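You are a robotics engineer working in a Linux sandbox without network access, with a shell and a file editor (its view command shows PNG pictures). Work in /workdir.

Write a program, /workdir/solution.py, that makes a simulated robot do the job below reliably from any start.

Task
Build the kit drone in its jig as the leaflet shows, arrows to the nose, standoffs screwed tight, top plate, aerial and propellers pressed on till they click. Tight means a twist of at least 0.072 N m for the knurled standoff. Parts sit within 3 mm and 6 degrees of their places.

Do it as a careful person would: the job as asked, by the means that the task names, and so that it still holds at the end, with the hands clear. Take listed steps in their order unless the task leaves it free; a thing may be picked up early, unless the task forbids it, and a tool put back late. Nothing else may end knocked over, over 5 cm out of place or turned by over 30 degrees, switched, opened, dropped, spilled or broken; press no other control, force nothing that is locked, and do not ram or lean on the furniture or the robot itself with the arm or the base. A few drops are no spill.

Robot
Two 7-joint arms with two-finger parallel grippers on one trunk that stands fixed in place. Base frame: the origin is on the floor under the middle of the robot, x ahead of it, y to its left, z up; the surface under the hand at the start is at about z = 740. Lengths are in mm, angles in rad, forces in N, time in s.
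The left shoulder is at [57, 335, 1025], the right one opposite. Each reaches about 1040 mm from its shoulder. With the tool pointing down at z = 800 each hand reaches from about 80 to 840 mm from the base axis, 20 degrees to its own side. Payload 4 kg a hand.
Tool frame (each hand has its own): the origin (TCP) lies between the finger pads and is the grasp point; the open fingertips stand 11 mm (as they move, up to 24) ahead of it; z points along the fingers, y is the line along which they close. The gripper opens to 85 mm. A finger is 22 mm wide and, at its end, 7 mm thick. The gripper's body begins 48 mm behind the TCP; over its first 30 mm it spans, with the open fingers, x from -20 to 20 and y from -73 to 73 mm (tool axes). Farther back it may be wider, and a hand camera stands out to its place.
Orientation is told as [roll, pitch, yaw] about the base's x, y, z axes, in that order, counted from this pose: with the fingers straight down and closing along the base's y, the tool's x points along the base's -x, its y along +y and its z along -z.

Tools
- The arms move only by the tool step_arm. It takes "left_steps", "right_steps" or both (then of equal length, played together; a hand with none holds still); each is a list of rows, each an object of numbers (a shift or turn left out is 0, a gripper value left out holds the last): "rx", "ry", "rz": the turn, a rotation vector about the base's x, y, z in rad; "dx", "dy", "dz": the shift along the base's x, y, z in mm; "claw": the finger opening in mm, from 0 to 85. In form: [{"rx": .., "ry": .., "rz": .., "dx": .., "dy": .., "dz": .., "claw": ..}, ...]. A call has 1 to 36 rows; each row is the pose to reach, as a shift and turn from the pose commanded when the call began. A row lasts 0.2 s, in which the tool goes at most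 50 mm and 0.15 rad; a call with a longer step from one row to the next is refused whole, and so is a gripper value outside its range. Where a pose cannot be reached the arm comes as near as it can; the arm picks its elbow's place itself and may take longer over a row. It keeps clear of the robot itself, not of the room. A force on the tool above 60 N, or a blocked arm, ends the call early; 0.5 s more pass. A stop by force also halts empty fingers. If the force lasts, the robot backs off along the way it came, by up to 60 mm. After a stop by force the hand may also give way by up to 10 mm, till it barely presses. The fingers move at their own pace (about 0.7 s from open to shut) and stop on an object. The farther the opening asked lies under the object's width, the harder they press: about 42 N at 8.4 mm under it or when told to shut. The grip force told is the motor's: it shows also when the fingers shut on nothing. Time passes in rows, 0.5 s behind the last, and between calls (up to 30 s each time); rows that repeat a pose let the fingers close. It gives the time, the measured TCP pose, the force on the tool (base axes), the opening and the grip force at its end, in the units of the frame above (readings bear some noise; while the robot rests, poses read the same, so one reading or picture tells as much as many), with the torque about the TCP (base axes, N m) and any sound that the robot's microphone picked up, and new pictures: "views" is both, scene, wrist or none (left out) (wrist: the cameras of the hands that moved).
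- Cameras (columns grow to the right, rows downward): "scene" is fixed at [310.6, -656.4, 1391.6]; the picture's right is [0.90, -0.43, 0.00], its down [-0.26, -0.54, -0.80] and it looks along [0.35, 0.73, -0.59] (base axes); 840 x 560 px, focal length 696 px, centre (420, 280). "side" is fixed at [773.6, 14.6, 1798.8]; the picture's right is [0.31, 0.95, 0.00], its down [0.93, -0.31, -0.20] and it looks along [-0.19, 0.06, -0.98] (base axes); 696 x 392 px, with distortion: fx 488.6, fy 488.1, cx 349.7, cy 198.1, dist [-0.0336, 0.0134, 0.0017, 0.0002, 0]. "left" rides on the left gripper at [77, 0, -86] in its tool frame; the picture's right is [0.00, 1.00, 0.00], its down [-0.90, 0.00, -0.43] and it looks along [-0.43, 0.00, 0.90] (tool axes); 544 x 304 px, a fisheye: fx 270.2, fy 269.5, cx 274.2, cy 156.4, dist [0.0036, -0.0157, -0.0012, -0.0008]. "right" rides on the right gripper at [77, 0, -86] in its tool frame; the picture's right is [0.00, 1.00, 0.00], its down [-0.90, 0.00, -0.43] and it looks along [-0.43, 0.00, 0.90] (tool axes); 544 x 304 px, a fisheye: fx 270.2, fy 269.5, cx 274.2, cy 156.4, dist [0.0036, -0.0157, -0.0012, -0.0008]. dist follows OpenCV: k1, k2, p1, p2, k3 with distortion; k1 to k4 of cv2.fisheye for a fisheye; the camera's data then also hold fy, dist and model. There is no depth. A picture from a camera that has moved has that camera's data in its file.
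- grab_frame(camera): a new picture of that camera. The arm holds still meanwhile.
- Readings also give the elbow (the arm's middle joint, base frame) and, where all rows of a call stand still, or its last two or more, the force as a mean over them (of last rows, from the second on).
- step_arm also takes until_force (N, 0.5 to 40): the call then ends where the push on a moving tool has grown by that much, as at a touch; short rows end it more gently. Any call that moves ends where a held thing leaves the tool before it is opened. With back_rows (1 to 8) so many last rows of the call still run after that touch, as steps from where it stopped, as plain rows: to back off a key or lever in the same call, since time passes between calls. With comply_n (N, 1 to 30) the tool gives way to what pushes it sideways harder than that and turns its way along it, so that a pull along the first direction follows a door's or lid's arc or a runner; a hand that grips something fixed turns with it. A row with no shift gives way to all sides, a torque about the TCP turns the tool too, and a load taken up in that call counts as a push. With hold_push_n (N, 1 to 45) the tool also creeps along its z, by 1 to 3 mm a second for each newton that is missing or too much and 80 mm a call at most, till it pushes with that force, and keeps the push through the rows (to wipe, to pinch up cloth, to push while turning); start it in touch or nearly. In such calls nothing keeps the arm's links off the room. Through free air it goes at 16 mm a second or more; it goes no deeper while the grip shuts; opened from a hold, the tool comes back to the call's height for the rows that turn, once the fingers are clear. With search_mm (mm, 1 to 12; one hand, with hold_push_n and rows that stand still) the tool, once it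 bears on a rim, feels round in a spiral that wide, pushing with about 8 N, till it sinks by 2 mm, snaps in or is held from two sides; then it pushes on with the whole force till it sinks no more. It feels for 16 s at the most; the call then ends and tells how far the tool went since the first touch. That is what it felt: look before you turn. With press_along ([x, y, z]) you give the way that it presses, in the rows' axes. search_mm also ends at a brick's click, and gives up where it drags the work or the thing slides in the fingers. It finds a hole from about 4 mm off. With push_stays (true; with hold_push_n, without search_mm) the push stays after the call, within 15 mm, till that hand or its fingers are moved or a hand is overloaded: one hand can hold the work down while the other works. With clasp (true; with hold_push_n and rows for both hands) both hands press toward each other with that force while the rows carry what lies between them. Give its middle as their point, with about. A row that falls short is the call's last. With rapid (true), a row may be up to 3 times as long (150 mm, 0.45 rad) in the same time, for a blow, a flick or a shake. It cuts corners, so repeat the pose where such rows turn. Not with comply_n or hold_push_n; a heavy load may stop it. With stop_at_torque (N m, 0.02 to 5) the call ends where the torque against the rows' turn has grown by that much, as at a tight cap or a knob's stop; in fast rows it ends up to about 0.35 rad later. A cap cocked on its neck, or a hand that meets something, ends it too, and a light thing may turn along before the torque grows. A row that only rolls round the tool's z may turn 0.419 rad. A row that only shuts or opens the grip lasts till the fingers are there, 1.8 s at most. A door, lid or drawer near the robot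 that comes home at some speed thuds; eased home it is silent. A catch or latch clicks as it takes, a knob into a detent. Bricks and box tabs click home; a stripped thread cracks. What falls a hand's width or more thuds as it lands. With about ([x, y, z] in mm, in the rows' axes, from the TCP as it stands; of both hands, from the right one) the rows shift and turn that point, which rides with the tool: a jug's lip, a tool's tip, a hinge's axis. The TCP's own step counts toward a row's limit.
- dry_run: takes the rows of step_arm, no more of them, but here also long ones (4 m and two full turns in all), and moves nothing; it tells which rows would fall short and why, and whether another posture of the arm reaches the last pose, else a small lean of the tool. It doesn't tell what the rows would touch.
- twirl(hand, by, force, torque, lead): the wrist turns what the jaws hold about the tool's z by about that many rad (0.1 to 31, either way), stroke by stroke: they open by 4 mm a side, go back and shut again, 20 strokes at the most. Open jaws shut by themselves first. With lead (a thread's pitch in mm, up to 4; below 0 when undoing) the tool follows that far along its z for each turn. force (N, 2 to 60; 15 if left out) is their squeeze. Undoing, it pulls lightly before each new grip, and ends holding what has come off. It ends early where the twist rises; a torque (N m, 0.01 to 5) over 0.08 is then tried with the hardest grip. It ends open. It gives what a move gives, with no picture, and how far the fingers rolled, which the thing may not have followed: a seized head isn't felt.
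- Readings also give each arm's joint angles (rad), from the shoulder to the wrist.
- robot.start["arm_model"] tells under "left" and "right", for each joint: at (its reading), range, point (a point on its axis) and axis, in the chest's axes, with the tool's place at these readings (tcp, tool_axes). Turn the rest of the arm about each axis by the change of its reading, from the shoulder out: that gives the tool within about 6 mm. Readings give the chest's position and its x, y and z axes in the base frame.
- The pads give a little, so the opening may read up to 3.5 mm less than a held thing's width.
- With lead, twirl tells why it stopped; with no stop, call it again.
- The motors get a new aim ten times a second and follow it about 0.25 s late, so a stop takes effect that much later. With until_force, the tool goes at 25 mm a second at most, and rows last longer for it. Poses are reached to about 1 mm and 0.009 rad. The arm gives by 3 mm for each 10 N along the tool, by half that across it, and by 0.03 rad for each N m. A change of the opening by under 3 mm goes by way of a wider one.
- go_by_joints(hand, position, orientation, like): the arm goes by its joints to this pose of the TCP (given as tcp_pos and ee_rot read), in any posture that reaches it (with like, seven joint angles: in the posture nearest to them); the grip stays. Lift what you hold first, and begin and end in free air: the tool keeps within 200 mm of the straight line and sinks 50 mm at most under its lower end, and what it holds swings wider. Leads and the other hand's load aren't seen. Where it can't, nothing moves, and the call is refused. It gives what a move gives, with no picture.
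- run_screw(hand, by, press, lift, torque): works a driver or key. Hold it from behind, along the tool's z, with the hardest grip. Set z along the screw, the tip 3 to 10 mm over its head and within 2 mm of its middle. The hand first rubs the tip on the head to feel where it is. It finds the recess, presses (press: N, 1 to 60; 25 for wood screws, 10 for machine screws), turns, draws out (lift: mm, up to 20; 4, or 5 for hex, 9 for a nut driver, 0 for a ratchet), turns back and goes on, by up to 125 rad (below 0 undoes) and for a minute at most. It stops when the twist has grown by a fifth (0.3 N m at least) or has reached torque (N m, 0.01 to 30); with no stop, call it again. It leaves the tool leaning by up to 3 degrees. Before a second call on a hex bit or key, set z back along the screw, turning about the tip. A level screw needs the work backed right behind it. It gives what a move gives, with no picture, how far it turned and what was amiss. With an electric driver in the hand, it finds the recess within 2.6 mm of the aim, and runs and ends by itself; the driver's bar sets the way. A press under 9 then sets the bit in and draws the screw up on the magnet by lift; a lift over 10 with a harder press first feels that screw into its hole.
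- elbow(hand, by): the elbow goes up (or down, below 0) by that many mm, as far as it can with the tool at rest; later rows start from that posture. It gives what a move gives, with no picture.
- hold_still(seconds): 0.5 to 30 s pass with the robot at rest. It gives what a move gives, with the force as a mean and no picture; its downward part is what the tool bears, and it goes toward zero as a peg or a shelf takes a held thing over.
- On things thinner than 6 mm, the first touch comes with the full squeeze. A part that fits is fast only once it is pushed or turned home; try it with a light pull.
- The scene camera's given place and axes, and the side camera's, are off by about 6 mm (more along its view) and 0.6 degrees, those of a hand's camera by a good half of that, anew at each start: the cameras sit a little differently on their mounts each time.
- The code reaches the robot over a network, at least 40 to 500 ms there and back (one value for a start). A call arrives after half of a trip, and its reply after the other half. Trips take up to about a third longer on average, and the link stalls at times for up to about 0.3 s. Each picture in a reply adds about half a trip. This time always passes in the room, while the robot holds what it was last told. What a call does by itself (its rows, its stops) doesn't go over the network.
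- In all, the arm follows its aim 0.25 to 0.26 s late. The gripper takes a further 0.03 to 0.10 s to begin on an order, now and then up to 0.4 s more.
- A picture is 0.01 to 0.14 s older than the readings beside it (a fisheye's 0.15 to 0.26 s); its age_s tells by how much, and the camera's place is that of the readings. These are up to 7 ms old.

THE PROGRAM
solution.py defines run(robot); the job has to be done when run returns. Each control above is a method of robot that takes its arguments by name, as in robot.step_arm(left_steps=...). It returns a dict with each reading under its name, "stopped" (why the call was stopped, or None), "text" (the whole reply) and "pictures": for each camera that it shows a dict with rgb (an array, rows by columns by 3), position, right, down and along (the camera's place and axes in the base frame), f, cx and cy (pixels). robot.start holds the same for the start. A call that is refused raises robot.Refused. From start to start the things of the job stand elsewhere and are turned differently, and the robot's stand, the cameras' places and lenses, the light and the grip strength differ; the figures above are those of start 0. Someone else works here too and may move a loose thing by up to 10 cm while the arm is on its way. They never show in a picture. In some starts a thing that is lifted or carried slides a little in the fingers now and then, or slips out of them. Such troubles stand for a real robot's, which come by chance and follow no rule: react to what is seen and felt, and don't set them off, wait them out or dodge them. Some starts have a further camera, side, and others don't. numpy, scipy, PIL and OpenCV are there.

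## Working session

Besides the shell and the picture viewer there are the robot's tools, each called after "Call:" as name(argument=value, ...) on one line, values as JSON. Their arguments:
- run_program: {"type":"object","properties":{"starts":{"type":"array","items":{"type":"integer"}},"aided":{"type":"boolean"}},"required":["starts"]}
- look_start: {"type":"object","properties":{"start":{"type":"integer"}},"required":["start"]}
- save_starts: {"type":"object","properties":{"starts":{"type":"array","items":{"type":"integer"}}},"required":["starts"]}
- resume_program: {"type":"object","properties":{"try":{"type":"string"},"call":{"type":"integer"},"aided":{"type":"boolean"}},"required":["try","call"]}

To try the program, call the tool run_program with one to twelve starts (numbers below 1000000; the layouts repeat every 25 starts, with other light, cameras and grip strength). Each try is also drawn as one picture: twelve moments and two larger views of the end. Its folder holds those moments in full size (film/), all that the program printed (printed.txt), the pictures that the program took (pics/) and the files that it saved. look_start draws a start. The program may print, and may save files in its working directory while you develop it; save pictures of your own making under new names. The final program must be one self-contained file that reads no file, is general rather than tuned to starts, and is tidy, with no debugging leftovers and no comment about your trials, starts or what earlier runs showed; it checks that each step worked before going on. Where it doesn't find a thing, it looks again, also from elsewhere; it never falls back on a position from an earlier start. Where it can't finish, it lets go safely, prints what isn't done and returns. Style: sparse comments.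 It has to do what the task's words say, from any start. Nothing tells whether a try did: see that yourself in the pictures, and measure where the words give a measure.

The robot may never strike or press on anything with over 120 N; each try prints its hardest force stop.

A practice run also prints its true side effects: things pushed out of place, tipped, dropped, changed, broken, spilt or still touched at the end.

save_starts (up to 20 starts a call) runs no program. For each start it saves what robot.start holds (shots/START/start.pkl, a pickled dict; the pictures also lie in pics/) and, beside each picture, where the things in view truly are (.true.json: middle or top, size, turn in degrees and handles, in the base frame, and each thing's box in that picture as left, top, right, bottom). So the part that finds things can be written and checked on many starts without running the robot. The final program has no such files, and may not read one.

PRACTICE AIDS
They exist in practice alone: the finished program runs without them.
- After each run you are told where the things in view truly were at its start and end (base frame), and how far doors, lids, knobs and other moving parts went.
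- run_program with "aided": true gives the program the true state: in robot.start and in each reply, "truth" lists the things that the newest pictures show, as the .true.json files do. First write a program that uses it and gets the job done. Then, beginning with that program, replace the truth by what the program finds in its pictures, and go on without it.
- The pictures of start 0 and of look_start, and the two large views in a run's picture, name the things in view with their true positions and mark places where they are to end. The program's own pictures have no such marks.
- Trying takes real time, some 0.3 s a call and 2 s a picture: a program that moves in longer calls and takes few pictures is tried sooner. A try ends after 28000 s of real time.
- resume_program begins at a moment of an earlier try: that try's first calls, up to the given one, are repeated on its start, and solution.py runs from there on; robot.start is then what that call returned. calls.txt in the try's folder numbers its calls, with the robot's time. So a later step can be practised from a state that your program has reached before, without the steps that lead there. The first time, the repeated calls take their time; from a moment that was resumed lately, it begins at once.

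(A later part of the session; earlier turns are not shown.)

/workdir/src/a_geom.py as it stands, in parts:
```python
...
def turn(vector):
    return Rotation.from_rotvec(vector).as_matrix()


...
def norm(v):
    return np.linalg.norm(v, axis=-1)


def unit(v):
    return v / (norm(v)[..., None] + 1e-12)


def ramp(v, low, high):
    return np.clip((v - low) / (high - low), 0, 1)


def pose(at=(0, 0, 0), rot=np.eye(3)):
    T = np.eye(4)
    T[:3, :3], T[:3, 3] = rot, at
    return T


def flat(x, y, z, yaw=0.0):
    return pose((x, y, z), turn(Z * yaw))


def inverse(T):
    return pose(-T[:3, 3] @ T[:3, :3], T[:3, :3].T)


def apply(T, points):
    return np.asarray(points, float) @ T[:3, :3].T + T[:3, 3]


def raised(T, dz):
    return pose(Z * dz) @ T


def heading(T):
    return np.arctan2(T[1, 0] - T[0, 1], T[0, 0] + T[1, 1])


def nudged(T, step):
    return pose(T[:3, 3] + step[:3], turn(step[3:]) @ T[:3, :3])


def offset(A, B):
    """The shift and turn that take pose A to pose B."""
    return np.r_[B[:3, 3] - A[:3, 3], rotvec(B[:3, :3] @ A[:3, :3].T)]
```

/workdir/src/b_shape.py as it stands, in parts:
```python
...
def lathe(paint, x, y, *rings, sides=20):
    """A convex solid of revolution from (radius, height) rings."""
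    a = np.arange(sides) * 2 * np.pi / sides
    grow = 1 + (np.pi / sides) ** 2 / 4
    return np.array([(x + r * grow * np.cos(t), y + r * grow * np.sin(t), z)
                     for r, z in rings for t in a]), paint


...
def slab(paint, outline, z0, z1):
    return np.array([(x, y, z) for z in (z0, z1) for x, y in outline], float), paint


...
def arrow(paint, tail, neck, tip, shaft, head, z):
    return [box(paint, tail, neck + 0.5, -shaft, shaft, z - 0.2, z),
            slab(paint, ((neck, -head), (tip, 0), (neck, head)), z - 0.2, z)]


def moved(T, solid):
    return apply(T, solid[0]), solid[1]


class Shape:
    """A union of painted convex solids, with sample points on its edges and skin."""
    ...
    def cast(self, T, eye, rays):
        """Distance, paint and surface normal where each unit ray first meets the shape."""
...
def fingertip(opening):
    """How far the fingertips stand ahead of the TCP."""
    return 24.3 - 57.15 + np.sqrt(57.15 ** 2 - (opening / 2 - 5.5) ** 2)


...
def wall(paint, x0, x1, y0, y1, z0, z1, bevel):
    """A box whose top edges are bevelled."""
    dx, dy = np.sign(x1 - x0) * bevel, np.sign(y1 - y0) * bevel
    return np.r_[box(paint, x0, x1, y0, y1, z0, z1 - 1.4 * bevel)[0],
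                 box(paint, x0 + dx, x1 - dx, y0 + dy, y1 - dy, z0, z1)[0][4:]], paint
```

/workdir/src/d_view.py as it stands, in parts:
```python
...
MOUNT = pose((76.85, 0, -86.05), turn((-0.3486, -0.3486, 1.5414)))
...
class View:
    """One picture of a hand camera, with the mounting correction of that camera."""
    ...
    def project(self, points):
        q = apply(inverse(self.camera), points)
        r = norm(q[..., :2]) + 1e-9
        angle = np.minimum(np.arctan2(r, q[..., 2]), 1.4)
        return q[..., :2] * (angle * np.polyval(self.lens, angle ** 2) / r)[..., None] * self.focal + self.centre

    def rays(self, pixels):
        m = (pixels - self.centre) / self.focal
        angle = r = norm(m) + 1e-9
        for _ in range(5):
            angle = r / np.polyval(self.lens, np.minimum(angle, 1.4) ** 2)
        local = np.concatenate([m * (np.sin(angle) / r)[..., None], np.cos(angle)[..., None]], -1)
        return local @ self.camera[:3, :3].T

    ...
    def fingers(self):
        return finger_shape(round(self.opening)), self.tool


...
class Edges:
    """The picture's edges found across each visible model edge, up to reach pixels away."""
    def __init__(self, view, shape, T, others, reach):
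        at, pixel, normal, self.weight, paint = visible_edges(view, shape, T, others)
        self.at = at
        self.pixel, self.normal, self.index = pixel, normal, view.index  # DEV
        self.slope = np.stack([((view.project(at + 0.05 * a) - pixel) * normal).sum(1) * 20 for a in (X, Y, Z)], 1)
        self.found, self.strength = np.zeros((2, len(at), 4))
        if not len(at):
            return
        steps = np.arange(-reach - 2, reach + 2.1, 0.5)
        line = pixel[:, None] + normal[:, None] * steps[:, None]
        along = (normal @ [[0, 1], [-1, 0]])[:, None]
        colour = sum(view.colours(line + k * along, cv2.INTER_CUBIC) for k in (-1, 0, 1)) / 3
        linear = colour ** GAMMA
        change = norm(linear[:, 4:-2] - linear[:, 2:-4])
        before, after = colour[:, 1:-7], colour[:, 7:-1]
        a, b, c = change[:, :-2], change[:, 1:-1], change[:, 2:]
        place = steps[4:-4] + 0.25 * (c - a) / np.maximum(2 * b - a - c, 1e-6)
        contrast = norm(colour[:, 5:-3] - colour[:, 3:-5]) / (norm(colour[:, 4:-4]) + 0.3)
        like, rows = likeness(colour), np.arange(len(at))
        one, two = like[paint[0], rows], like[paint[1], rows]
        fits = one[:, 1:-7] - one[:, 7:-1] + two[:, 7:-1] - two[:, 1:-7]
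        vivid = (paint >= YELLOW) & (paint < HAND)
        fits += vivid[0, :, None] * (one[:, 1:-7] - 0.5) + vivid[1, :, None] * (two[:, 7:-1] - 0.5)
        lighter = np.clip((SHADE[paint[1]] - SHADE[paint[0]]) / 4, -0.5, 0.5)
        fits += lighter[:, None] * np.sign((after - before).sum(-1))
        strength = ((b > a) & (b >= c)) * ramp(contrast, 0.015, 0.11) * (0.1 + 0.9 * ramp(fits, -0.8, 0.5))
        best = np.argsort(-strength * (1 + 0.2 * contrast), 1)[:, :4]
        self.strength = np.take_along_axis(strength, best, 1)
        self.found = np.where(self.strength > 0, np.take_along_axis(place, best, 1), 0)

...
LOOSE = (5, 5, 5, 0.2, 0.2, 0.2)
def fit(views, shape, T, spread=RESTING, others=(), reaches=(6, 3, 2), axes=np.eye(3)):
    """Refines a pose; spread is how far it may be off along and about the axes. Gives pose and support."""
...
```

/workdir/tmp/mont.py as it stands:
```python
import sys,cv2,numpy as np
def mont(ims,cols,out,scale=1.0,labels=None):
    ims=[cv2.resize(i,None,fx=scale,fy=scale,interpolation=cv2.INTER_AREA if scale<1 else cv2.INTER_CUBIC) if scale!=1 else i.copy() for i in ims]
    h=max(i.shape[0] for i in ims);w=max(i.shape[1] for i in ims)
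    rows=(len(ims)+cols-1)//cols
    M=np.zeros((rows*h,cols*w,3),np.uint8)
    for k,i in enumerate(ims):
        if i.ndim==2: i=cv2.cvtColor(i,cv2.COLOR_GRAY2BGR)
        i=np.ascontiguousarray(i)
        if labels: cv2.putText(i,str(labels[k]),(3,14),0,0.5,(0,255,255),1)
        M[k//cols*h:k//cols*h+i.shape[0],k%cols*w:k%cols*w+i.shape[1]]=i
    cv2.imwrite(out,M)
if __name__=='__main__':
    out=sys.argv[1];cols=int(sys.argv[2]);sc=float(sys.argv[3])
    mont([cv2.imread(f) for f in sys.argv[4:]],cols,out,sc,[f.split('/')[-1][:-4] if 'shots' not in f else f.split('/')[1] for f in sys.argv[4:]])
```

View /workdir/tmp/a.png

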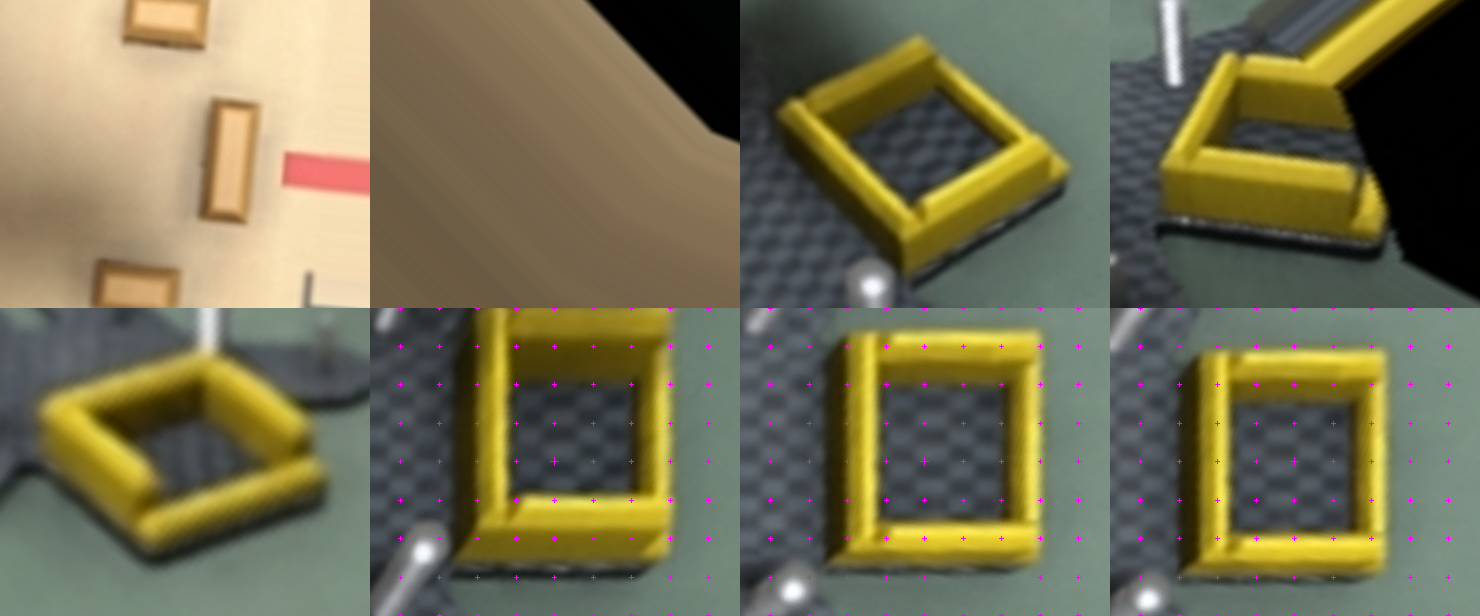

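```bash
cd /workdir; sed -i 's/colour \*\* GAMMA/colour.clip(0) ** 1.5/' src/d_view.py
cat > src/c_parts.py <<'E'


# ---------------------------------------------------------------- the kit (mm; x to the nose, z up)

STUD, ARM_ANGLE, ARM_LENGTH, BOARD_PIN = (34, 19), np.radians(55), 76, 15.25
JIG_HEIGHT, PLATE, ARM, STANDOFF, BOARD, BELL, SOCKET = 10, 3, 5, 25.5, 8, 22.6, 17
CRADLE_X, SOCKET_X = 56, -64


def arm_seat(a, b, z=PLATE):
    return flat(a * STUD[0], b * STUD[1], z, np.arctan2(b * np.sin(ARM_ANGLE), a * np.cos(ARM_ANGLE)))


def jig_solids():
    solids = [box(WOOD, -99.5, 99.5, -107.5, 107.5, -JIG_HEIGHT, 0), *arrow(RED, 81, 88.9, 96.9, 2.4, 6.7, 0.1),
              wall(WOOD, 70.5, 77.1, -8, 8, 0, 6, 1.6), wall(WOOD, -76.4, -83, -7, 7, 0, 6, 1.6)]
    for s in (1, -1):
        solids += [wall(WOOD, x0, x1, s * y0, s * y1, 0, 6, 1.6)
                   for x0, x1, y0, y1 in ((-12, 12, 22.4, 30.1), (58, 69, 14.4, 21), (-74, -62, 10.4, 17))]
    for a, b in CORNERS:
        solids.append(rod(CARBON, *apply(arm_seat(a, b), X * ARM_LENGTH)[:2], 11, 0, 2.2, 32))
    return solids


def bottom_solids():
    solids = [box(CARBON, -34, 34, -22, 22, 0, PLATE), box(CARBON, -76, -30, -10, 10, 0, PLATE),
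              box(CARBON, 30, 69.8, -14, 14, 0, PLATE),
              wall(YELLOW, 42.4, 46.2, -13.5, 13.5, PLATE, 11.5, 1.2),
              wall(YELLOW, 65.8, 69.6, -13.5, 13.5, PLATE, 6.5, 1.2),
              rod(YELLOW, SOCKET_X, 0, 6.9, PLATE, SOCKET), rod(HOLE, SOCKET_X, 0, 2.8, PLATE, SOCKET + 0.05)]
    for s in (1, -1):
        solids += [box(HOLE, -9, 9, s * 2.5, s * 9.5, -0.05, PLATE + 0.05),
                   wall(YELLOW, 46, 66, s * 9.8, s * 13.5, PLATE, 11.5, 1.2)]
    for a, b in CORNERS:
        root, peg = apply(arm_seat(a, b), [X * -6, X * 16])[:, :2]
        solids += [(np.r_[rod(CARBON, *root, 7.9, 0, PLATE)[0], rod(CARBON, *peg, 7.9, 0, PLATE)[0]], CARBON),
                   pin(a * STUD[0], b * STUD[1], 2.5, PLATE, 18.7), pin(*peg, 1.5, PLATE, 10.7),
                   pin(a * BOARD_PIN, b * BOARD_PIN, 1.5, PLATE, 21.7)]
    return solids


def arm_solids(paint):
    solids = [slab(CARBON, [(x, s * y) for s in (1, -1) for x, y in ((-6.9, 7.85), (24, 7.85), (40, 5.6))], 0, 4.8),
              box(CARBON, 39, 70, -5.6, 5.6, 0, 4.8), rod(CARBON, ARM_LENGTH, 0, 13.2, 0, 4.8, 28),
              rod(BLACK, ARM_LENGTH, 0, 12.7, 4.8, 8.8, 28), rod(paint, ARM_LENGTH, 0, 12.55, 8.8, BELL, 28),
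              pin(ARM_LENGTH, 0, 2.4, 22, 33.2), box(paint, 38.5, 59.3, -5.9, 5.9, -0.05, 6.7),
              box(WHITE, 25.1, 30.8, -3.3, 3.3, 4.8, 7.4), box(BLACK, 30.8, 38.5, -2.6, 2.6, 4.8, 6.2),
              rod(HOLE, 0, 0, 2.9, -0.05, 4.85, 16), rod(HOLE, 16, 0, 2, -0.05, 4.85, 12)]
    return solids + [rod(HOLE, ARM_LENGTH + 8 * np.cos(a), 8 * np.sin(a), 2.95, 20, BELL + 0.05, 12)
                     for a in np.arange(5) * 0.4 * np.pi]


def board_solids(paint):
    solids = [box(paint, -18.8, 18.8, -18.8, 18.8, 3, 5), box(WHITE, -18.4, -12.7, -5.9, 5.9, 5, 7.6),
              *arrow(WHITE, 0.5, 8, 15.5, 2.3, 6, 5.1)]
    for a, b in CORNERS:
        solids += [rod(STEEL, a * BOARD_PIN, b * BOARD_PIN, 3.45, 0, BOARD, 14),
                   rod(HOLE, a * BOARD_PIN, b * BOARD_PIN, 1.9, -0.05, BOARD + 0.05, 12)]
    if paint == GREEN:
        return solids + [box(BLACK, x - 2.3, x + 2.3, s * 8.65, s * 13.35, 5, 5.6) for x in (-6, 0, 6) for s in (1, -1)]
    return solids + [box(BLACK, -10.6, -1.9, -4.55, 4.55, 5, 6), box(BLACK, -2, 2, -13, -9, 5, 6),
                     box(STEEL, -3.5, 3.5, 8.4, 14, 5, 7.2)]


def camera_solids():
    return [box(WHITE, -9.25, 9.25, -9.25, 9.25, 0, 18.7),
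            moved(pose(Z * 11, turn(Y * np.pi / 2)), rod(BLACK, 0, 0, 6.2, 9, 17.5))]


def standoff_solids():
    return [rod(PURPLE, 0, 0, 5.92, 0, STANDOFF), pin(0, 0, 2.5, 24, 32.3), rod(HOLE, 0, 0, 2.8, -0.05, 5, 12)]


def top_solids():
    solids = [box(CARBON, -45.8, 61.5, -15, 15, 0.5, 2.8), box(CARBON, -25.5, 25.5, -13.7, 13.7, 2.8, 9),
              *arrow(WHITE, -12, 0, 12, 3.6, 9.8, 9.1)]
    for a, b in CORNERS:
        solids += [rod(YELLOW, a * STUD[0], b * STUD[1], 6.9, 0, 6.6),
                   rod(HOLE, a * STUD[0], b * STUD[1], 3, -0.05, 6.65, 16)]
    return solids + [box(HOLE, 43, 56.7, s * 3.1, s * 9.9, 0.45, 2.85) for s in (1, -1)]


def aerial_solids():
    return [rod(GOLD, 0, 0, 2.5, 0, 10, 12), rod(RED, 0, 0, 4.9, 10, 25.7), rod(BLACK, 0, 0, 1.8, 25, 56, 12),
            lathe(RED, 0, 0, (7.8, 54.4), (7.8, 70.3), (6.5, 71.8))]


BLADE = ((6, 2.9, 6.8, -2.4, 4.4), (12, 5.4, 7.2, -5, 2.7), (18, 6.4, 7.8, -7.4, 1.8), (24, 7.2, 8, -6.7, 2),
         (34, 8.3, 7.7, -3.8, 2.8), (44, 8.7, 6.8, -1.3, 3.8), (51, 8, 6.3, -0.2, 4.3), (55, 5, 5.6, 0.1, 4.5),
         (57, 0.9, 5, 0.3, 4.8))


def propeller_solids(paint):
    side = 1 if paint == BLUE else -1
    ribs = [[(x, side * y0, z0 + d) for d in (-0.4, 0.4)] + [(x, side * y1, z1 + d) for d in (-0.2, 0.2)]
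            for x, y0, z0, y1, z1 in BLADE]
    blades = [(np.array(a + b) * (s, s, 1), paint) for a, b in zip(ribs, ribs[1:]) for s in (1, -1)]
    return [rod(paint, 0, 0, 6.85, 0, 10), rod(HOLE, 0, 0, 2.7, -0.05, 10.05, 16)] + blades
E
cat > src/e_hand.py <<'E'


# ---------------------------------------------------------------- the arms

DOWN = np.diag([-1.0, 1, -1])
UPPER_ARM, FOREARM, WRIST = 420.8, 314.4, 309.5


class Setback(Exception):
    """A step did not work out; the caller may try it again."""


def aim(at, yaw, lean=(0, 0, 0)):
    return pose(at, turn(lean) @ turn(Z * yaw) @ DOWN)


def lean_and_yaw(T):
    lean = unit(np.cross(-Z, T[:3, 2])) * np.arccos(np.clip(-T[2, 2], -1, 1))
    return lean, heading(turn(-lean) @ T[:3, :3] @ DOWN)


def nearest_turn(angle, to):
    return to + (angle - to + np.pi) % (2 * np.pi) - np.pi


class Link:
    """The robot with its newest readings."""

    def __init__(self, robot):
        self.robot, self.state = robot, dict(robot.start)
        self.mounts = {name: MOUNT for name in HANDS}

    def call(self, control, **arguments):
        reply = getattr(self.robot, control)(**arguments)
        self.state.update(reply)
        trace(control, arguments, reply)  # DEV
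        return reply


class Hand:
    def __init__(self, link, name):
        self.link, self.name = link, name
        self.side = 1 if name == "left" else -1
        self.shoulder = np.array(link.state["chest position"]) + (60, 330 * self.side, 0)
        self.biases = []

    def read(self, key):
        return np.array(self.link.state[f"{self.name}_{key}"], float)

    @property
    def opening(self):
        return float(np.clip(self.read("opening"), 0, 85))

    @property
    def reading(self):
        return pose(self.read("tcp_pos"), Rotation.from_euler("xyz", self.read("ee_rot")).as_matrix() @ DOWN)

    @property
    def tool(self):
        return nudged(self.reading, np.mean(self.biases, 0)) if self.biases else self.reading

    def look(self):
        picture = self.link.call("grab_frame", camera=self.name)["pictures"][self.name]
        view = View(picture, self.name, self.opening, self.link.mounts)
        self.biases.append(offset(self.reading, view.tool))
        keep(view, picture, self)  # DEV
        return view

    def posture(self, T):
        """With the elbow up: shoulder-to-wrist distance, bend of the wrist, and its roll from the stop."""
        span = T[:3, 3] - WRIST * T[:3, 2] - self.shoulder
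        reach, out = norm(span), unit(span)
        d = min(reach, UPPER_ARM + FOREARM)
        along = min((UPPER_ARM ** 2 - FOREARM ** 2 + d ** 2) / (2 * d), UPPER_ARM)
        forearm = unit(span - out * along - unit(Z - out * out[2]) * np.sqrt(UPPER_ARM ** 2 - along ** 2))
        hinge = np.cross(forearm, T[:3, 2])
        roll = np.arctan2(-hinge @ T[:3, 0], hinge @ T[:3, 1]) % (2 * np.pi)
        return reach, np.arccos(np.clip(forearm @ T[:3, 2], -1, 1)), roll

    def strain(self, T):
        """How awkward a tool pose is: 0 for easy, infinite for out of reach."""
        reach, bend, roll = self.posture(T)
        if not (265 < reach < 727 and 0.2 < bend < 1.97):
            return np.inf
        return float(ramp(reach, 670, 727) ** 2 + ramp(reach, 340, 265) + ramp(bend, 1.8, 1.97)
                     + ramp(abs(roll - np.pi), np.pi - 0.4, np.pi))

    def play(self, poses, claw=None, **options):
        """Runs through tool poses, one a row."""
        start = self.tool
        rows = [dict(zip(("dx", "dy", "dz", "rx", "ry", "rz"), offset(start, T).tolist())) for T in poses]
        if claw is not None:
            rows[0]["claw"] = float(np.clip(claw, 0, 85))
        return self.link.call("step_arm", **{f"{self.name}_steps": rows}, **options)

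    def path(self, goal, stride=40, swing=0.13):
        """Tool poses on the way to a goal, turning the way that keeps the wrist off its stop."""
        start = self.tool
        (lean0, yaw0), (lean1, yaw1) = lean_and_yaw(start), lean_and_yaw(goal)
        roll0 = nearest_turn(self.posture(start)[2], np.pi - self.side * self.read("joint angles")[6])
        roll1 = self.posture(goal)[2]
        short_way = nearest_turn(roll1, roll0)
        if abs(short_way - roll0) < 0.4 and abs(short_way - np.pi) < np.pi + 0.4:
            roll1 = short_way
        yaw1 = nearest_turn(yaw1, yaw0 + roll1 - roll0)
        shift = goal[:3, 3] - start[:3, 3]
        count = int(max(norm(shift) / stride, (norm(lean1 - lean0) + abs(yaw1 - yaw0)) / swing)) + 1
        return [aim(start[:3, 3] + shift * s, yaw0 + (yaw1 - yaw0) * s, lean0 + (lean1 - lean0) * s)
                for s in np.arange(1, count + 1) / count]

    def move(self, goal, claw=None, stride=40, **options):
        while True:
            poses = self.path(goal, stride)
            reply = self.play((poses + poses[-1:])[:36], claw, **options)
            if len(poses) < 36 or reply["stopped"] or not self.near(poses[35], 15, 0.2):
                return reply

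    def near(self, goal, shift, angle):
        miss = offset(self.tool, goal)
        return norm(miss[:3]) < shift and norm(miss[3:]) < angle

    def home_in(self, goal, shift=0.3):
        for _ in range(4):
            if self.near(goal, shift, 0.005):
                break
            self.play([goal] * 2)

    def grip(self, opening):
        return self.play([self.tool] * 2, opening)
E
cat > dev/hooks.py <<'E'


# ---- DEV hooks
import pickle, time, os
np.set_printoptions(suppress=True, precision=2, linewidth=170)
DEV = dict(n=0, t=0, pics=0, log=open('trace.txt', 'w', buffering=1), t0=time.time())
def trace(control, a, r):
    DEV['n'] += 1
    DEV['t'] = r.get('t', DEV['t'])
    h = a.get('hand') or a.get('camera') or ('left' if 'left_steps' in a else 'right')
    std = ('t:', 'left_', 'right_', 'chest', 'left joints', 'right joints', 'taken')
    extra = ' | '.join(l for l in r['text'].split('\n') if not l.startswith(std))
    rows = a.get(h + '_steps', [])
    s = f"{DEV['n']} t={DEV['t']} {control} {h} n={len(rows)} { {k: v for k, v in a.items() if not k.endswith('steps') and k not in ('hand', 'camera')} }"
    if rows: s += f" d={np.array([rows[-1].get(k, 0) for k in ('dx', 'dy', 'dz')])} claw={rows[0].get('claw')}"
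    if h + '_tcp_pos' in r: s += f" p={r[h + '_tcp_pos']} r={r[h + '_ee_rot']} F={r[h + '_contact_force']} M={r[h + '_torque']} o={r[h + '_opening']} g={r[h + '_gripper_force']}" + (f" q={r[h + '_joint angles']}" if len(rows) > 4 else '')
    DEV['last'] = s + ' ' + extra
    print(DEV['last'], file=DEV['log'])
def keep(view, picture, hand):
    view.n = DEV['n']
    p = dict(picture, hand=hand.name, n=DEV['n'], opening=hand.opening, truth=hand.link.state.get('truth'), mounts=dict(hand.link.mounts), tag=DEV.get('tag'))
    p['rgb'] = cv2.imencode('.png', p['rgb'])[1]
    with open('views.pkl', 'ab') as f: pickle.dump(p, f)
def note(*a):
    print('#', *a, file=DEV['log'])
def show(T):
    return f"{T[:3, 3]} yaw={np.degrees(heading(T)):.1f} tilt={np.degrees(np.arccos(np.clip(T[2, 2], -1, 1))):.1f}"
E
cat > dev/exp_base.py <<'E'

def say(*a): print(*a); note(*a)
def last(): print(DEV['last'])
def setup(robot):
    L=Link(robot)
    L.mounts['left']=nudged(MOUNT,np.array([-3.516,-0.778,7.2,2.555e-3,-0.985e-3,-6.066e-3]))
    L.mounts['right']=nudged(MOUNT,np.array([0.419,2.961,3.272,-2.669e-3,4.522e-3,-5.411e-3]))
    l,r=Hand(L,'left'),Hand(L,'right')
    l.biases=[-np.array([.4,.2,-.2,.8e-3,1.2e-3,.3e-3])]*9;r.biases=[-np.array([-.35,.7,-.15,.85e-3,1.1e-3,-.6e-3])]*9
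    return L,l,r
JIG=flat(611,70,750,np.pi);rad=np.radians
def truth(L,name=''):
    for t in L.state.get('truth') or []:
        c=apply(inverse(JIG),t['centre'])
        if name in t['name'] and abs(c[:2]).max()<110: print('   T',t['name'],c,t['yaw'],t['tilt'],t['foot_top_z'],{k:v for k,v in t.items() if k not in('name','centre','yaw','tilt','foot_top_z','size','box')})
def grasp(x,y,ztip,w,yaw,pitch=0):
    R=turn(Z*yaw)@DOWN@turn(Y*pitch)
    return pose(np.array([x,y,ztip+11*abs(np.sin(pitch))])-R[:,2]*fingertip(w),R)
def pick(h,shape,T,G,w,wide=14,squeeze=9,lift=70):
    h.move(raised(T@G,60),claw=w+wide)
    v=h.look();T,s=fit([v],shape,T,reaches=(4,2,2));print('pick',show(T),s,h.posture(T@G))
    h.move(raised(T@G,4),stride=20);h.home_in(T@G);print('at',offset(T@G,h.tool))
    h.grip(w-squeeze);last()
    v=h.look();T1,s=fit([v],shape,T,LOOSE,reaches=(4,2,2));print('gripped',show(T1),s)
    H=inverse(v.tool)@T1
    h.move(raised(h.tool,lift),stride=15)
    return H
def inhand(h,shape,H):
    v=h.look();T1,s=fit([v],shape,v.tool@H,LOOSE,reaches=(4,2,2));H1=inverse(v.tool)@T1
    print('inhand',offset(H,H1)*[1,1,1,57,57,57],s);return H1
def put(h,H,goal,above,wide,force=6,deeper=1.5):
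    G=goal@inverse(H)
    h.move(raised(G,above),stride=15);h.home_in(raised(G,above));print('over',offset(raised(G,above),h.tool)*[1,1,1,57,57,57])
    h.move(raised(G,-deeper),stride=1.2,until_force=force);last();print('down',offset(G,h.tool)*[1,1,1,57,57,57])
    if wide:
        h.grip(h.opening+wide);h.move(raised(h.tool,70),stride=15)
E
cat > dev/mk.sh <<'E'
cd /workdir; cat src/[a-e]_*.py dev/hooks.py dev/exp_base.py - > solution.py
E
bash dev/mk.sh <<'E'
def run(robot):
    L,l,r=setup(robot)
    r.move(aim((330,-480,950),-1))
    l.move(aim((420,20,790),1.0))
    for w in(85,60,44,30,14,0):
        l.grip(w);l.move(aim((420,20,740+fingertip(w)+4),1.0));l.move(aim((420,20,740+fingertip(w)-4),1.0),stride=.5,until_force=3)
        print(w,l.opening,l.tool[2,3]-740,fingertip(w),l.read('contact_force'))
        if w==85: last()
        l.move(raised(l.tool,15));l.look()
    l.move(raised(l.tool,70))
    S=Shape(bottom_solids());T=flat(781.86,223.1,740,rad(-85.78));G=grasp(-64,0,7,14,np.pi)
    H=pick(l,S,T,G,14)
    l.move(raised(JIG@G,70));inhand(l,S,H)
    put(l,inverse(G),JIG,9,12)
    v=l.look();B,s=fit([v],S,JIG,LOOSE);print(show(B),s);truth(L)
    print('CALL',DEV['n'])
    for c,T,seat in((ORANGE,flat(531.83,311.88,740,rad(-99.63)),(1,-1)),(BLUE,flat(462.75,198.06,740,rad(-102.8)),(1,1))):
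        S=Shape(arm_solids(c));G=grasp(49,0,1.2,12,0)
        H=pick(l,S,T,G,12)
        goal=JIG@arm_seat(*seat)
        l.move(raised(goal@G,60));inhand(l,S,H)
        put(l,inverse(G),goal,19,10)
        v=l.look();B,s=fit([v],S,goal,LOOSE);print(offset(goal,B)*[1,1,1,57,57,57],s);truth(L)
E
```

```text
(no output)
```

Call:
run_program(starts=[0], aided=true)

```text
start 0: the program ran to its end; ended at 142 s after 95 calls; force stops 0; side effects: none; picture: runs/005_start0/film.png
truly, at the start (base frame, mm): bottom plate middle [782.0, 226.0, 751.0], turned 4.0 degrees; motor arm middle [525.0, 272.0, 756.0], turned -100.0 degrees; motor arm middle [454.0, 158.0, 756.0], turned -103.0 degrees; motor arm middle [624.0, 299.0, 756.0], turned 152.0 degrees; motor arm middle [720.0, 422.0, 756.0], turned 74.0 degrees; motor board middle [603.0, 207.0, 744.0], turned 59.0 degrees; flight controller middle [337.0, 306.0, 744.0], turned 11.0 degrees; flight camera middle [665.0, 219.0, 749.0], turned 116.0 degrees; knurled standoff middle [710.0, -337.0, 756.0], turned -71.0 degrees; knurled standoff middle [709.0, -63.0, 756.0], turned -155.0 degrees; knurled standoff middle [456.0, -140.0, 756.0], turned 129.0 degrees; knurled standoff middle [818.0, -128.0, 756.0], turned -158.0 degrees; top plate middle [776.0, -20.0, 756.0], turned 0.0 degrees; plug-in aerial middle [771.0, -165.0, 784.0], turned -90.0 degrees; push-on propeller middle [565.0, -170.0, 761.0], turned -90.0 degrees; push-on propeller middle [527.0, -170.0, 761.0], turned -90.0 degrees
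truly, at the end (base frame, mm): bottom plate middle [614.0, 70.0, 761.0], turned -90.0 degrees; motor arm middle [554.0, 123.0, 769.0], turned 125.0 degrees; motor arm middle [554.0, 18.0, 769.0], turned -125.0 degrees; motor arm middle [624.0, 299.0, 756.0], turned 152.0 degrees; motor arm middle [720.0, 422.0, 756.0], turned 74.0 degrees; motor board middle [603.0, 207.0, 744.0], turned 59.0 degrees; flight controller middle [337.0, 306.0, 744.0], turned 11.0 degrees; flight camera middle [665.0, 219.0, 749.0], turned 116.0 degrees; knurled standoff middle [710.0, -337.0, 756.0], turned -71.0 degrees; knurled standoff middle [709.0, -63.0, 756.0], turned -155.0 degrees; knurled standoff middle [456.0, -140.0, 756.0], turned 129.0 degrees; knurled standoff middle [818.0, -128.0, 756.0], turned -158.0 degrees; top plate middle [776.0, -20.0, 756.0], turned 0.0 degrees; plug-in aerial middle [771.0, -165.0, 784.0], turned -90.0 degrees; push-on propeller middle [565.0, -170.0, 761.0], turned -90.0 degrees; push-on propeller middle [527.0, -170.0, 761.0], turned -90.0 degrees
=[-0.002, 0.0, -0.002] F=[-1.5, -1.7, 1.7] M=[0.07, 0.02, 0.03] o=14.1 g=30.1 q=[0.199, 1.187, -0.609, 0.838, 0.59, 1.25, 2.482] 
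down [-0.42 -0.02 -0.01 -0.15 -0.07 -0.14]
[611.21  70.08 749.63] yaw=-180.0 tilt=0.1 0.4580020611253015
   T bottom plate [-3. -1. 11.] -90.0 0 [750.0, 772.0] {}
CALL 54
pick [531.68 312.24 740.03] yaw=-99.5 tilt=0.0 0.6738588539546745 (np.float64(470.8996016836543), np.float64(0.6130842144943037), np.float64(4.688191946139888))
at [-0.24 -0.54  0.23 -0.   -0.   -0.  ]
63 t=94.2 step_arm left n=2 {} d=[0. 0. 0.] claw=3.0 p=[523.8, 263.6, 765.7] r=[0.002, -0.002, -1.738] F=[-0.7, 0.4, -0.4] M=[0.01, 0.0, 0.01] o=12.4 g=39.2 
gripped [531.77 311.91 740.63] yaw=-99.6 tilt=0.4 0.6519060414405083
inhand [ 0.16  0.1  -0.55 -0.02  0.33  0.06] 0.5786232499849964
over [-0.22  0.14  0.08 -0.04 -0.07  0.17]
71 t=109.6 step_arm left n=19 {'until_force': 6} d=[  0.22  -0.14 -20.58] claw=None p=[549.7, 130.1, 778.7] r=[0.0, 0.0, 2.185] F=[-1.0, 0.2, 3.8] M=[0.03, 0.04, 0.0] o=12.4 g=38.7 q=[0.286, 0.833, -0.168, 1.536, 0.176, 0.789, 0.433] 
down [ 0.38  0.74  0.38 -0.04 -0.07  0.17]
[ 1.03 -0.07  2.88 -1.73 -0.37  0.32] 0.6483506039433915
   T bottom plate [-3.  0. 11.] -90.0 0 [750.0, 772.0] {}
   T motor arm [ 57. -53.  19.] 125.0 0 [753.0, 786.0] {}
pick [463.29 198.14 740.04] yaw=-103.0 tilt=0.0 0.6296613711391359 (np.float64(434.3728044657344), np.float64(0.5326209097428347), np.float64(4.914261307006455))
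at [-0.12  0.49 -0.08  0.01 -0.   -0.01]
82 t=125.6 step_arm left n=2 {} d=[0. 0. 0.] claw=3.0 p=[452.6, 151.1, 765.3] r=[-0.003, 0.007, -1.796] F=[-0.2, -0.4, 0.6] M=[0.01, 0.0, 0.01] o=12.2 g=35.3 
gripped [463.07 198.01 740.2 ] yaw=-102.8 tilt=0.3 0.6292252003849325
inhand [ 0.38  0.02 -1.19  0.14  0.77  0.05] 0.6137907972096324
over [-0.11  0.24  0.06  0.09  0.32 -0.21]
92 t=138.6 step_arm left n=19 {'until_force': 6} d=[  0.11  -0.24 -20.56] claw=None p=[549.0, 10.5, 791.9] r=[-0.004, 0.004, -2.183] F=[-0.5, 0.5, 2.0] M=[0.04, -0.02, -0.03] o=12.2 g=35.9 q=[0.744, 0.913, 0.318, 1.304, -0.3, 0.974, -1.33] stopped in row 10 (left hand): the force on the tool changed by as much as was asked; the commanded pose now lies on the row's line, as far along as the tool got
down [-0.31 -0.56 13.56  0.27 -0.01 -0.1 ]
[ 0.76  0.77  3.28  2.33 -1.27 -0.68] 0.553363590282976
   T bottom plate [-3.  0. 11.] -90.0 0 [750.0, 772.0] {}
   T motor arm [ 57. -53.  19.] 125.0 0 [753.0, 786.0] {}
   T motor arm [57. 52. 19.] -125.0 0 [753.0, 786.0] {}
```

```bash
cd /workdir; head -17 runs/005_start0/printed.txt | cut -c1-420; sed -n '55,76p' runs/005_start0/trace.txt | cut -c1-175
cat > dev/an.py <<'E'
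import pickle,sys,time,glob,os
os.chdir('/workdir');sys.path.insert(0,'/workdir/tmp')
from mont import mont
for f in sorted(glob.glob('src/*.py')): exec(compile(open(f).read(),f,'exec'))
np.set_printoptions(suppress=True,precision=2,linewidth=170)
rad=np.radians;DEG=np.array([1,1,1,57.3,57.3,57.3])
def note(*a): print('#',*a)
def show(T): return f"{T[:3, 3]} yaw={np.degrees(heading(T)):.1f} tilt={np.degrees(np.arccos(np.clip(T[2, 2], -1, 1))):.1f}"
def load(run):
    V={};mounts={}
    with open(glob.glob(f'/workdir/runs/{run:03d}_*/views.pkl')[0],'rb') as f:
        while True:
            try: p=pickle.load(f)
            except EOFError: break
            p['rgb']=cv2.imdecode(p['rgb'],1);mounts.update(p['mounts'])
            v=View(p,p['hand'],p['opening'],mounts);v.p=p;v.n=p['n'];V[v.n]=v
    return V
def draw(v,shape,T,others=(),size=380,pad=12,gam=.75):
    e=Edges(v,shape,T,others,2)
    uv=v.project(apply(T,shape.corners)).clip(-20,v.size+20);lo=uv.min(0)-pad;hi=uv.max(0)+pad;s=size/(hi-lo).max();lo=(lo+hi)/2-size/s/2
    im=cv2.warpAffine(v.rgb[...,::-1],np.array([[s,0,-lo[0]*s],[0,s,-lo[1]*s]]),(size,size),flags=cv2.INTER_CUBIC)
    im=(255*(im/255.)**gam).astype(np.uint8)
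    ok=(e.strength*np.exp(-.5*(e.found/.7)**2)).max(1) if len(e.at) else []
    for p,o in zip(e.pixel,ok): cv2.circle(im,tuple(((p-lo)*s*8).astype(int)),6,(0,255,0) if o>.3 else (255,0,255),-1,cv2.LINE_AA,3)
    cv2.putText(im,str(v.n),(3,14),0,.5,(0,255,255))
    return im
def raw(V,ns,cols=3,out='tmp/a.png',sc=1): mont([V[n].rgb[...,::-1] for n in ns],cols,out,sc,ns)
E
python3 - <<'E'
exec(open('dev/an.py').read())
V=load(5);print(list(V))
JIG=flat(611,70,750,np.pi)
S=Shape(arm_solids(ORANGE));B=Shape(arm_solids(BLUE));n=list(V)
a=V[n[-5]];b=V[n[-1]]
I=[draw(a,S,JIG@arm_seat(1,-1)),draw(a,S,fit([a],S,JIG@arm_seat(1,-1),LOOSE)[0]),draw(b,B,JIG@arm_seat(1,1)),draw(b,Shape(bottom_solids()),JIG)]
for k in(2,4,8,16):
    v=V[n[k]];uv=np.stack(np.meshgrid(np.arange(544.),np.arange(304.)),-1)
    m=np.isfinite(v.fingers()[0].cast(v.tool,v.eye,v.rays(uv.reshape(-1,2)))[0]).reshape(304,544)
    im=v.rgb[...,::-1].copy();im[cv2.morphologyEx(m.astype(np.uint8),cv2.MORPH_GRADIENT,np.ones((2,2)))>0]=(0,0,255);I.append(im[:,82:462])
mont(I,4,'tmp/a.png')
E
```

```text
85 85.0 11.0 10.70596974009419 [0.8 0.8 0.4]
5 t=11.6 step_arm left n=18 {'until_force': 3} d=[ 1.3  -1.8  -8.19] claw=None p=[424.8, 17.8, 750.8] r=[0.0, 0.002, 1.005] F=[0.8, 0.8, 0.4] M=[0.03, -0.01, -0.02] o=85.3 g=0.1 q=[0.41, 0.864, -0.471, 1.726, 0.569, 0.691, 0.949] stopped in row 15 (left hand): the force on the tool changed by as much as was asked; the commanded pose now lies on the row's line, as far along as the tool got
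60 60.4 18.764581254910127 18.78208789115544 [-0.8  0.7  0.8]
44 44.1 22.172206687894686 21.866290992719897 [-1.5  0.8 -0.1]
30 30.3 23.883388562137725 23.50488000164671 [ 0.9 -0.3  0.4]
14 14.3 24.48226704964725 24.280311569253676 [ 0.3 -0.4  0.6]
0 0.0 23.981341483495385 24.03472993695233 [-0.3 -0.1  0.6]
pick [781.73 222.53 739.95] yaw=-85.7 tilt=0.0 0.4211223492626446 (np.float64(720.2088005786286), np.float64(1.413843987478979), np.float64(1.7069115184768262))
at [-0.5   0.1  -0.13 -0.    0.    0.  ]
41 t=58.9 step_arm left n=2 {} d=[0. 0. 0.] claw=5.0 p=[776.8, 286.6, 771.0] r=[0.004, 0.002, 1.651] F=[-0.2, 0.4, -0.4] M=[0.0, -0.01, 0.03] o=14.1 g=29.4 
gripped [781.49 223.18 739.85] yaw=-85.2 tilt=0.2 0.4455457171577713
inhand [ 0.07  0.13 -0.22 -0.17  0.33  0.09] 0.5492735109846505
over [-0.12 -0.22 -0.21 -0.04  0.21  0.26]
51 t=73.9 step_arm left n=10 {'until_force': 6} d=[  0.12   0.22 -10.29] claw=None p=[675.0, 70.2, 781.1] r=[-0.002, 0.0, -0.002] F=[-1.5, -1.7, 1.7] M=[0.07, 0.02, 0.03] o=14.1 g=30.1 q=[0.199, 1.187, -0.609, 0.838, 0.59, 1.25, 2.482] 
down [-0.42 -0.02 -0.01 -0.15 -0.07 -0.14]
[611.21  70.08 749.63] yaw=-180.0 tilt=0.1 0.4580020611253015
   T bottom plate [-3. -1. 11.] -90.0 0 [750.0, 772.0] {}
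55 t=85.4 step_arm left n=36 {} d=[-150.94  192.49  -25.68] claw=26.0 p=[525.2, 262.8, 824.5] r=[0.009, -0.004, -1.737] F=[-1.0, 0.0, 0.9] M=[0.02, 0.0, 0.02] o=26.0 g=0.0 q=[
56 t=86.5 step_arm left n=2 {} d=[-1.14  0.99  0.82] claw=26.0 p=[524.2, 263.5, 824.9] r=[-0.005, 0.002, -1.738] F=[0.1, 0.1, 0.3] M=[0.01, -0.01, 0.0] o=26.0 g=0.1 
57 t=86.5 grab_frame left n=0 {} 
58 t=88.3 step_arm left n=4 {} d=[ -0.16   0.64 -55.53] claw=None p=[523.8, 263.7, 768.7] r=[-0.007, 0.001, -1.738] F=[0.6, 0.6, -0.2] M=[-0.01, -0.02, 0.0] o=26.0 g=0.0 
59 t=89.4 step_arm left n=2 {} d=[ 0.24  0.44 -3.33] claw=None p=[522.9, 264.2, 765.8] r=[0.002, -0.002, -1.738] F=[0.9, -1.0, -0.6] M=[0.01, 0.0, 0.03] o=26.0 g=0.1 
60 t=90.5 step_arm left n=2 {} d=[ 1.14 -0.06 -0.43] claw=None p=[524.3, 264.7, 765.4] r=[0.002, -0.002, -1.738] F=[0.2, 1.3, -0.5] M=[0.0, -0.02, 0.02] o=26.0 g=0.0 
61 t=91.6 step_arm left n=2 {} d=[-0.26 -0.56 -0.03] claw=None p=[523.9, 263.5, 765.6] r=[-0.007, 0.002, -1.73] F=[1.4, 0.0, -0.6] M=[0.04, -0.01, -0.02] o=26.0 g=0.1 
62 t=92.7 step_arm left n=2 {} d=[ 0.14  0.64 -0.23] claw=None p=[523.8, 263.6, 765.6] r=[0.002, -0.002, -1.738] F=[0.5, 0.1, 0.9] M=[0.0, -0.01, 0.02] o=26.0 g=0.0 
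63 t=94.2 step_arm left n=2 {} d=[0. 0. 0.] claw=3.0 p=[523.8, 263.6, 765.7] r=[0.002, -0.002, -1.738] F=[-0.7, 0.4, -0.4] M=[0.01, 0.0, 0.01] o=12.4 g=39.2 
64 t=94.2 grab_frame left n=0 {} 
65 t=96.4 step_arm left n=6 {} d=[ 0.  0. 70.] claw=None p=[525.4, 264.3, 834.8] r=[0.002, -0.002, -1.738] F=[-0.2, -0.4, -0.3] M=[0.04, 0.02, -0.01] o=12.4 g=38.0 q=[0.431, 0
66 t=101.1 step_arm left n=20 {} d=[  23.91 -134.94    3.52] claw=None p=[548.5, 130.2, 839.1] r=[-0.004, 0.007, 2.183] F=[0.5, -1.1, -1.6] M=[-0.02, 0.04, -0.01] o=12.4 g=38.
67 t=101.1 grab_frame left n=0 {} 
68 t=102.9 step_arm left n=4 {} d=[  0.82  -0.84 -41.78] claw=None p=[549.8, 129.1, 797.0] r=[0.0, 0.0, 2.185] F=[0.2, 0.7, -0.2] M=[-0.02, -0.06, -0.01] o=12.4 g=39.2 
69 t=104.0 step_arm left n=2 {} d=[-0.48  0.26  0.32] claw=None p=[549.2, 129.4, 797.3] r=[0.003, -0.007, 2.176] F=[-0.2, -0.1, -0.7] M=[0.01, -0.04, -0.01] o=12.4 g=38.9 
70 t=105.1 step_arm left n=2 {} d=[ 0.12 -0.04  0.02] claw=None p=[549.1, 129.5, 797.4] r=[0.0, 0.0, 2.185] F=[0.2, 0.0, -0.4] M=[0.02, -0.03, 0.0] o=12.4 g=38.8 
71 t=109.6 step_arm left n=19 {'until_force': 6} d=[  0.22  -0.14 -20.58] claw=None p=[549.7, 130.1, 778.7] r=[0.0, 0.0, 2.185] F=[-1.0, 0.2, 3.8] M=[0.03, 0.04, 0.0] o=12.4 g
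72 t=111.3 step_arm left n=2 {} d=[0. 0. 0.] claw=22.4 p=[549.6, 130.2, 778.7] r=[0.0, 0.0, 2.185] F=[0.4, 0.5, -0.5] M=[0.01, -0.01, 0.0] o=22.3 g=0.0 
73 t=113.2 step_arm left n=6 {} d=[ 0.  0. 70.] claw=None p=[549.7, 128.2, 847.8] r=[0.0, 0.0, 2.185] F=[0.9, -0.2, -0.9] M=[0.0, 0.0, 0.01] o=22.3 g=0.1 q=[0.276, 0.726, -0.1
74 t=113.2 grab_frame left n=0 {} 
75 t=118.1 step_arm left n=19 {} d=[-97.38  22.29 -22.48] claw=26.0 p=[450.9, 150.7, 825.0] r=[0.005, -0.005, -1.794] F=[-1.0, 0.1, 0.3] M=[0.0, -0.01, -0.01] o=26.2 g=0.0 q=[
76 t=118.1 grab_frame left n=0 {} 
[7, 12, 17, 22, 27, 32, 35, 42, 45, 54, 57, 64, 67, 74, 76, 83, 86, 95]
```

View /workdir/tmp/a.png

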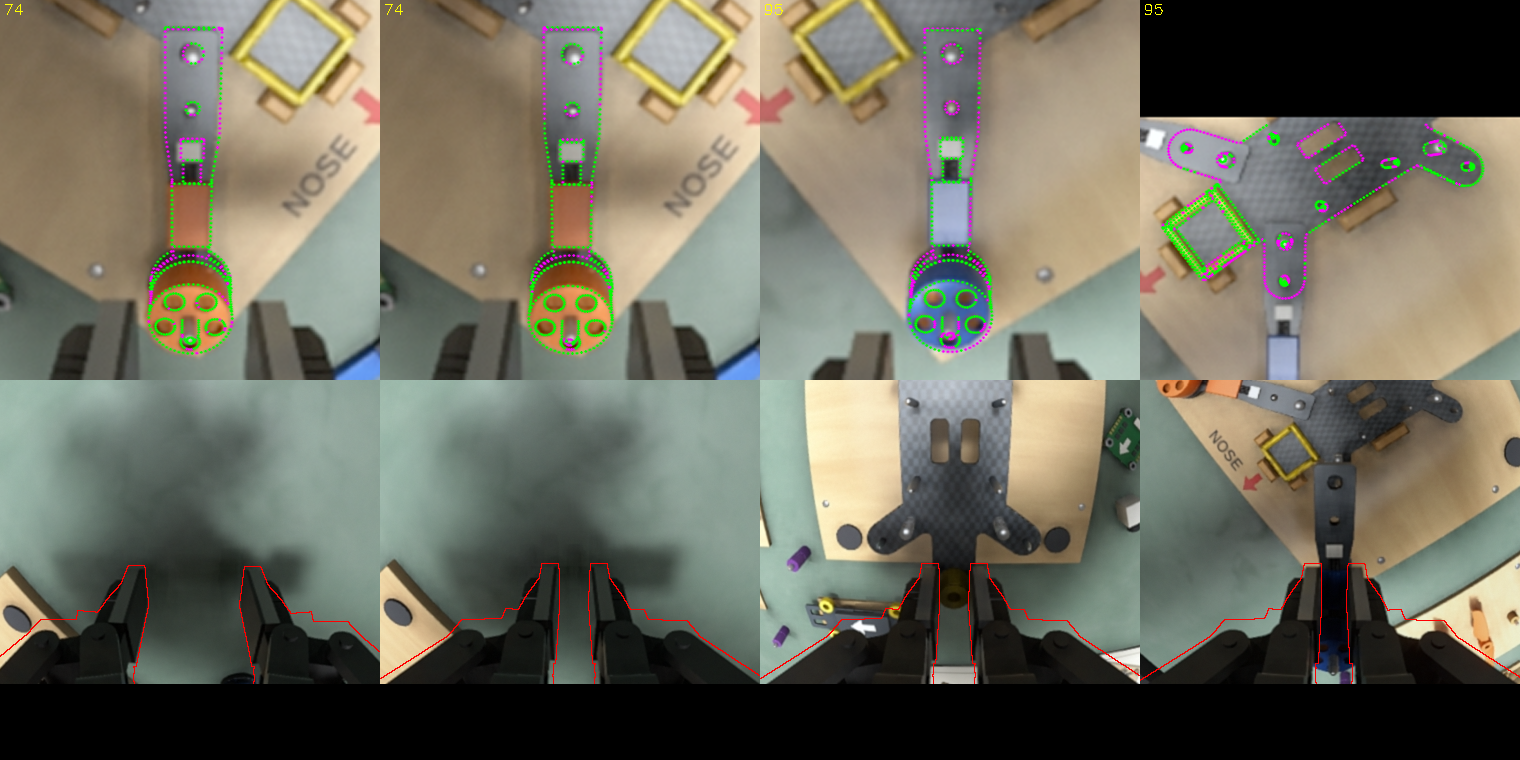

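```bash
cd /workdir; bash dev/mk.sh <<'E'
def run(robot):
    L,l,r=setup(robot)
    l.move(aim((450,200,850),2.0))
    def seq(key,d,n):
        out=[]
        for i in range(n):
            s=robot.step_arm(left_steps=[{key:d}]);out.append(s['left_tcp_pos']+[1000*a for a in s['left_ee_rot']])
        o=np.array(out);print(key,d,o[0]);print((o-o[0]).T.round(1))
    seq('dx',.2,16);seq('dx',-.2,16);seq('dy',.2,14);seq('dz',-.2,14);seq('rx',.002,14);seq('rz',.002,14);seq('dz',-5,12);seq('dz',5,12)
E
```

```text
(no output)
```

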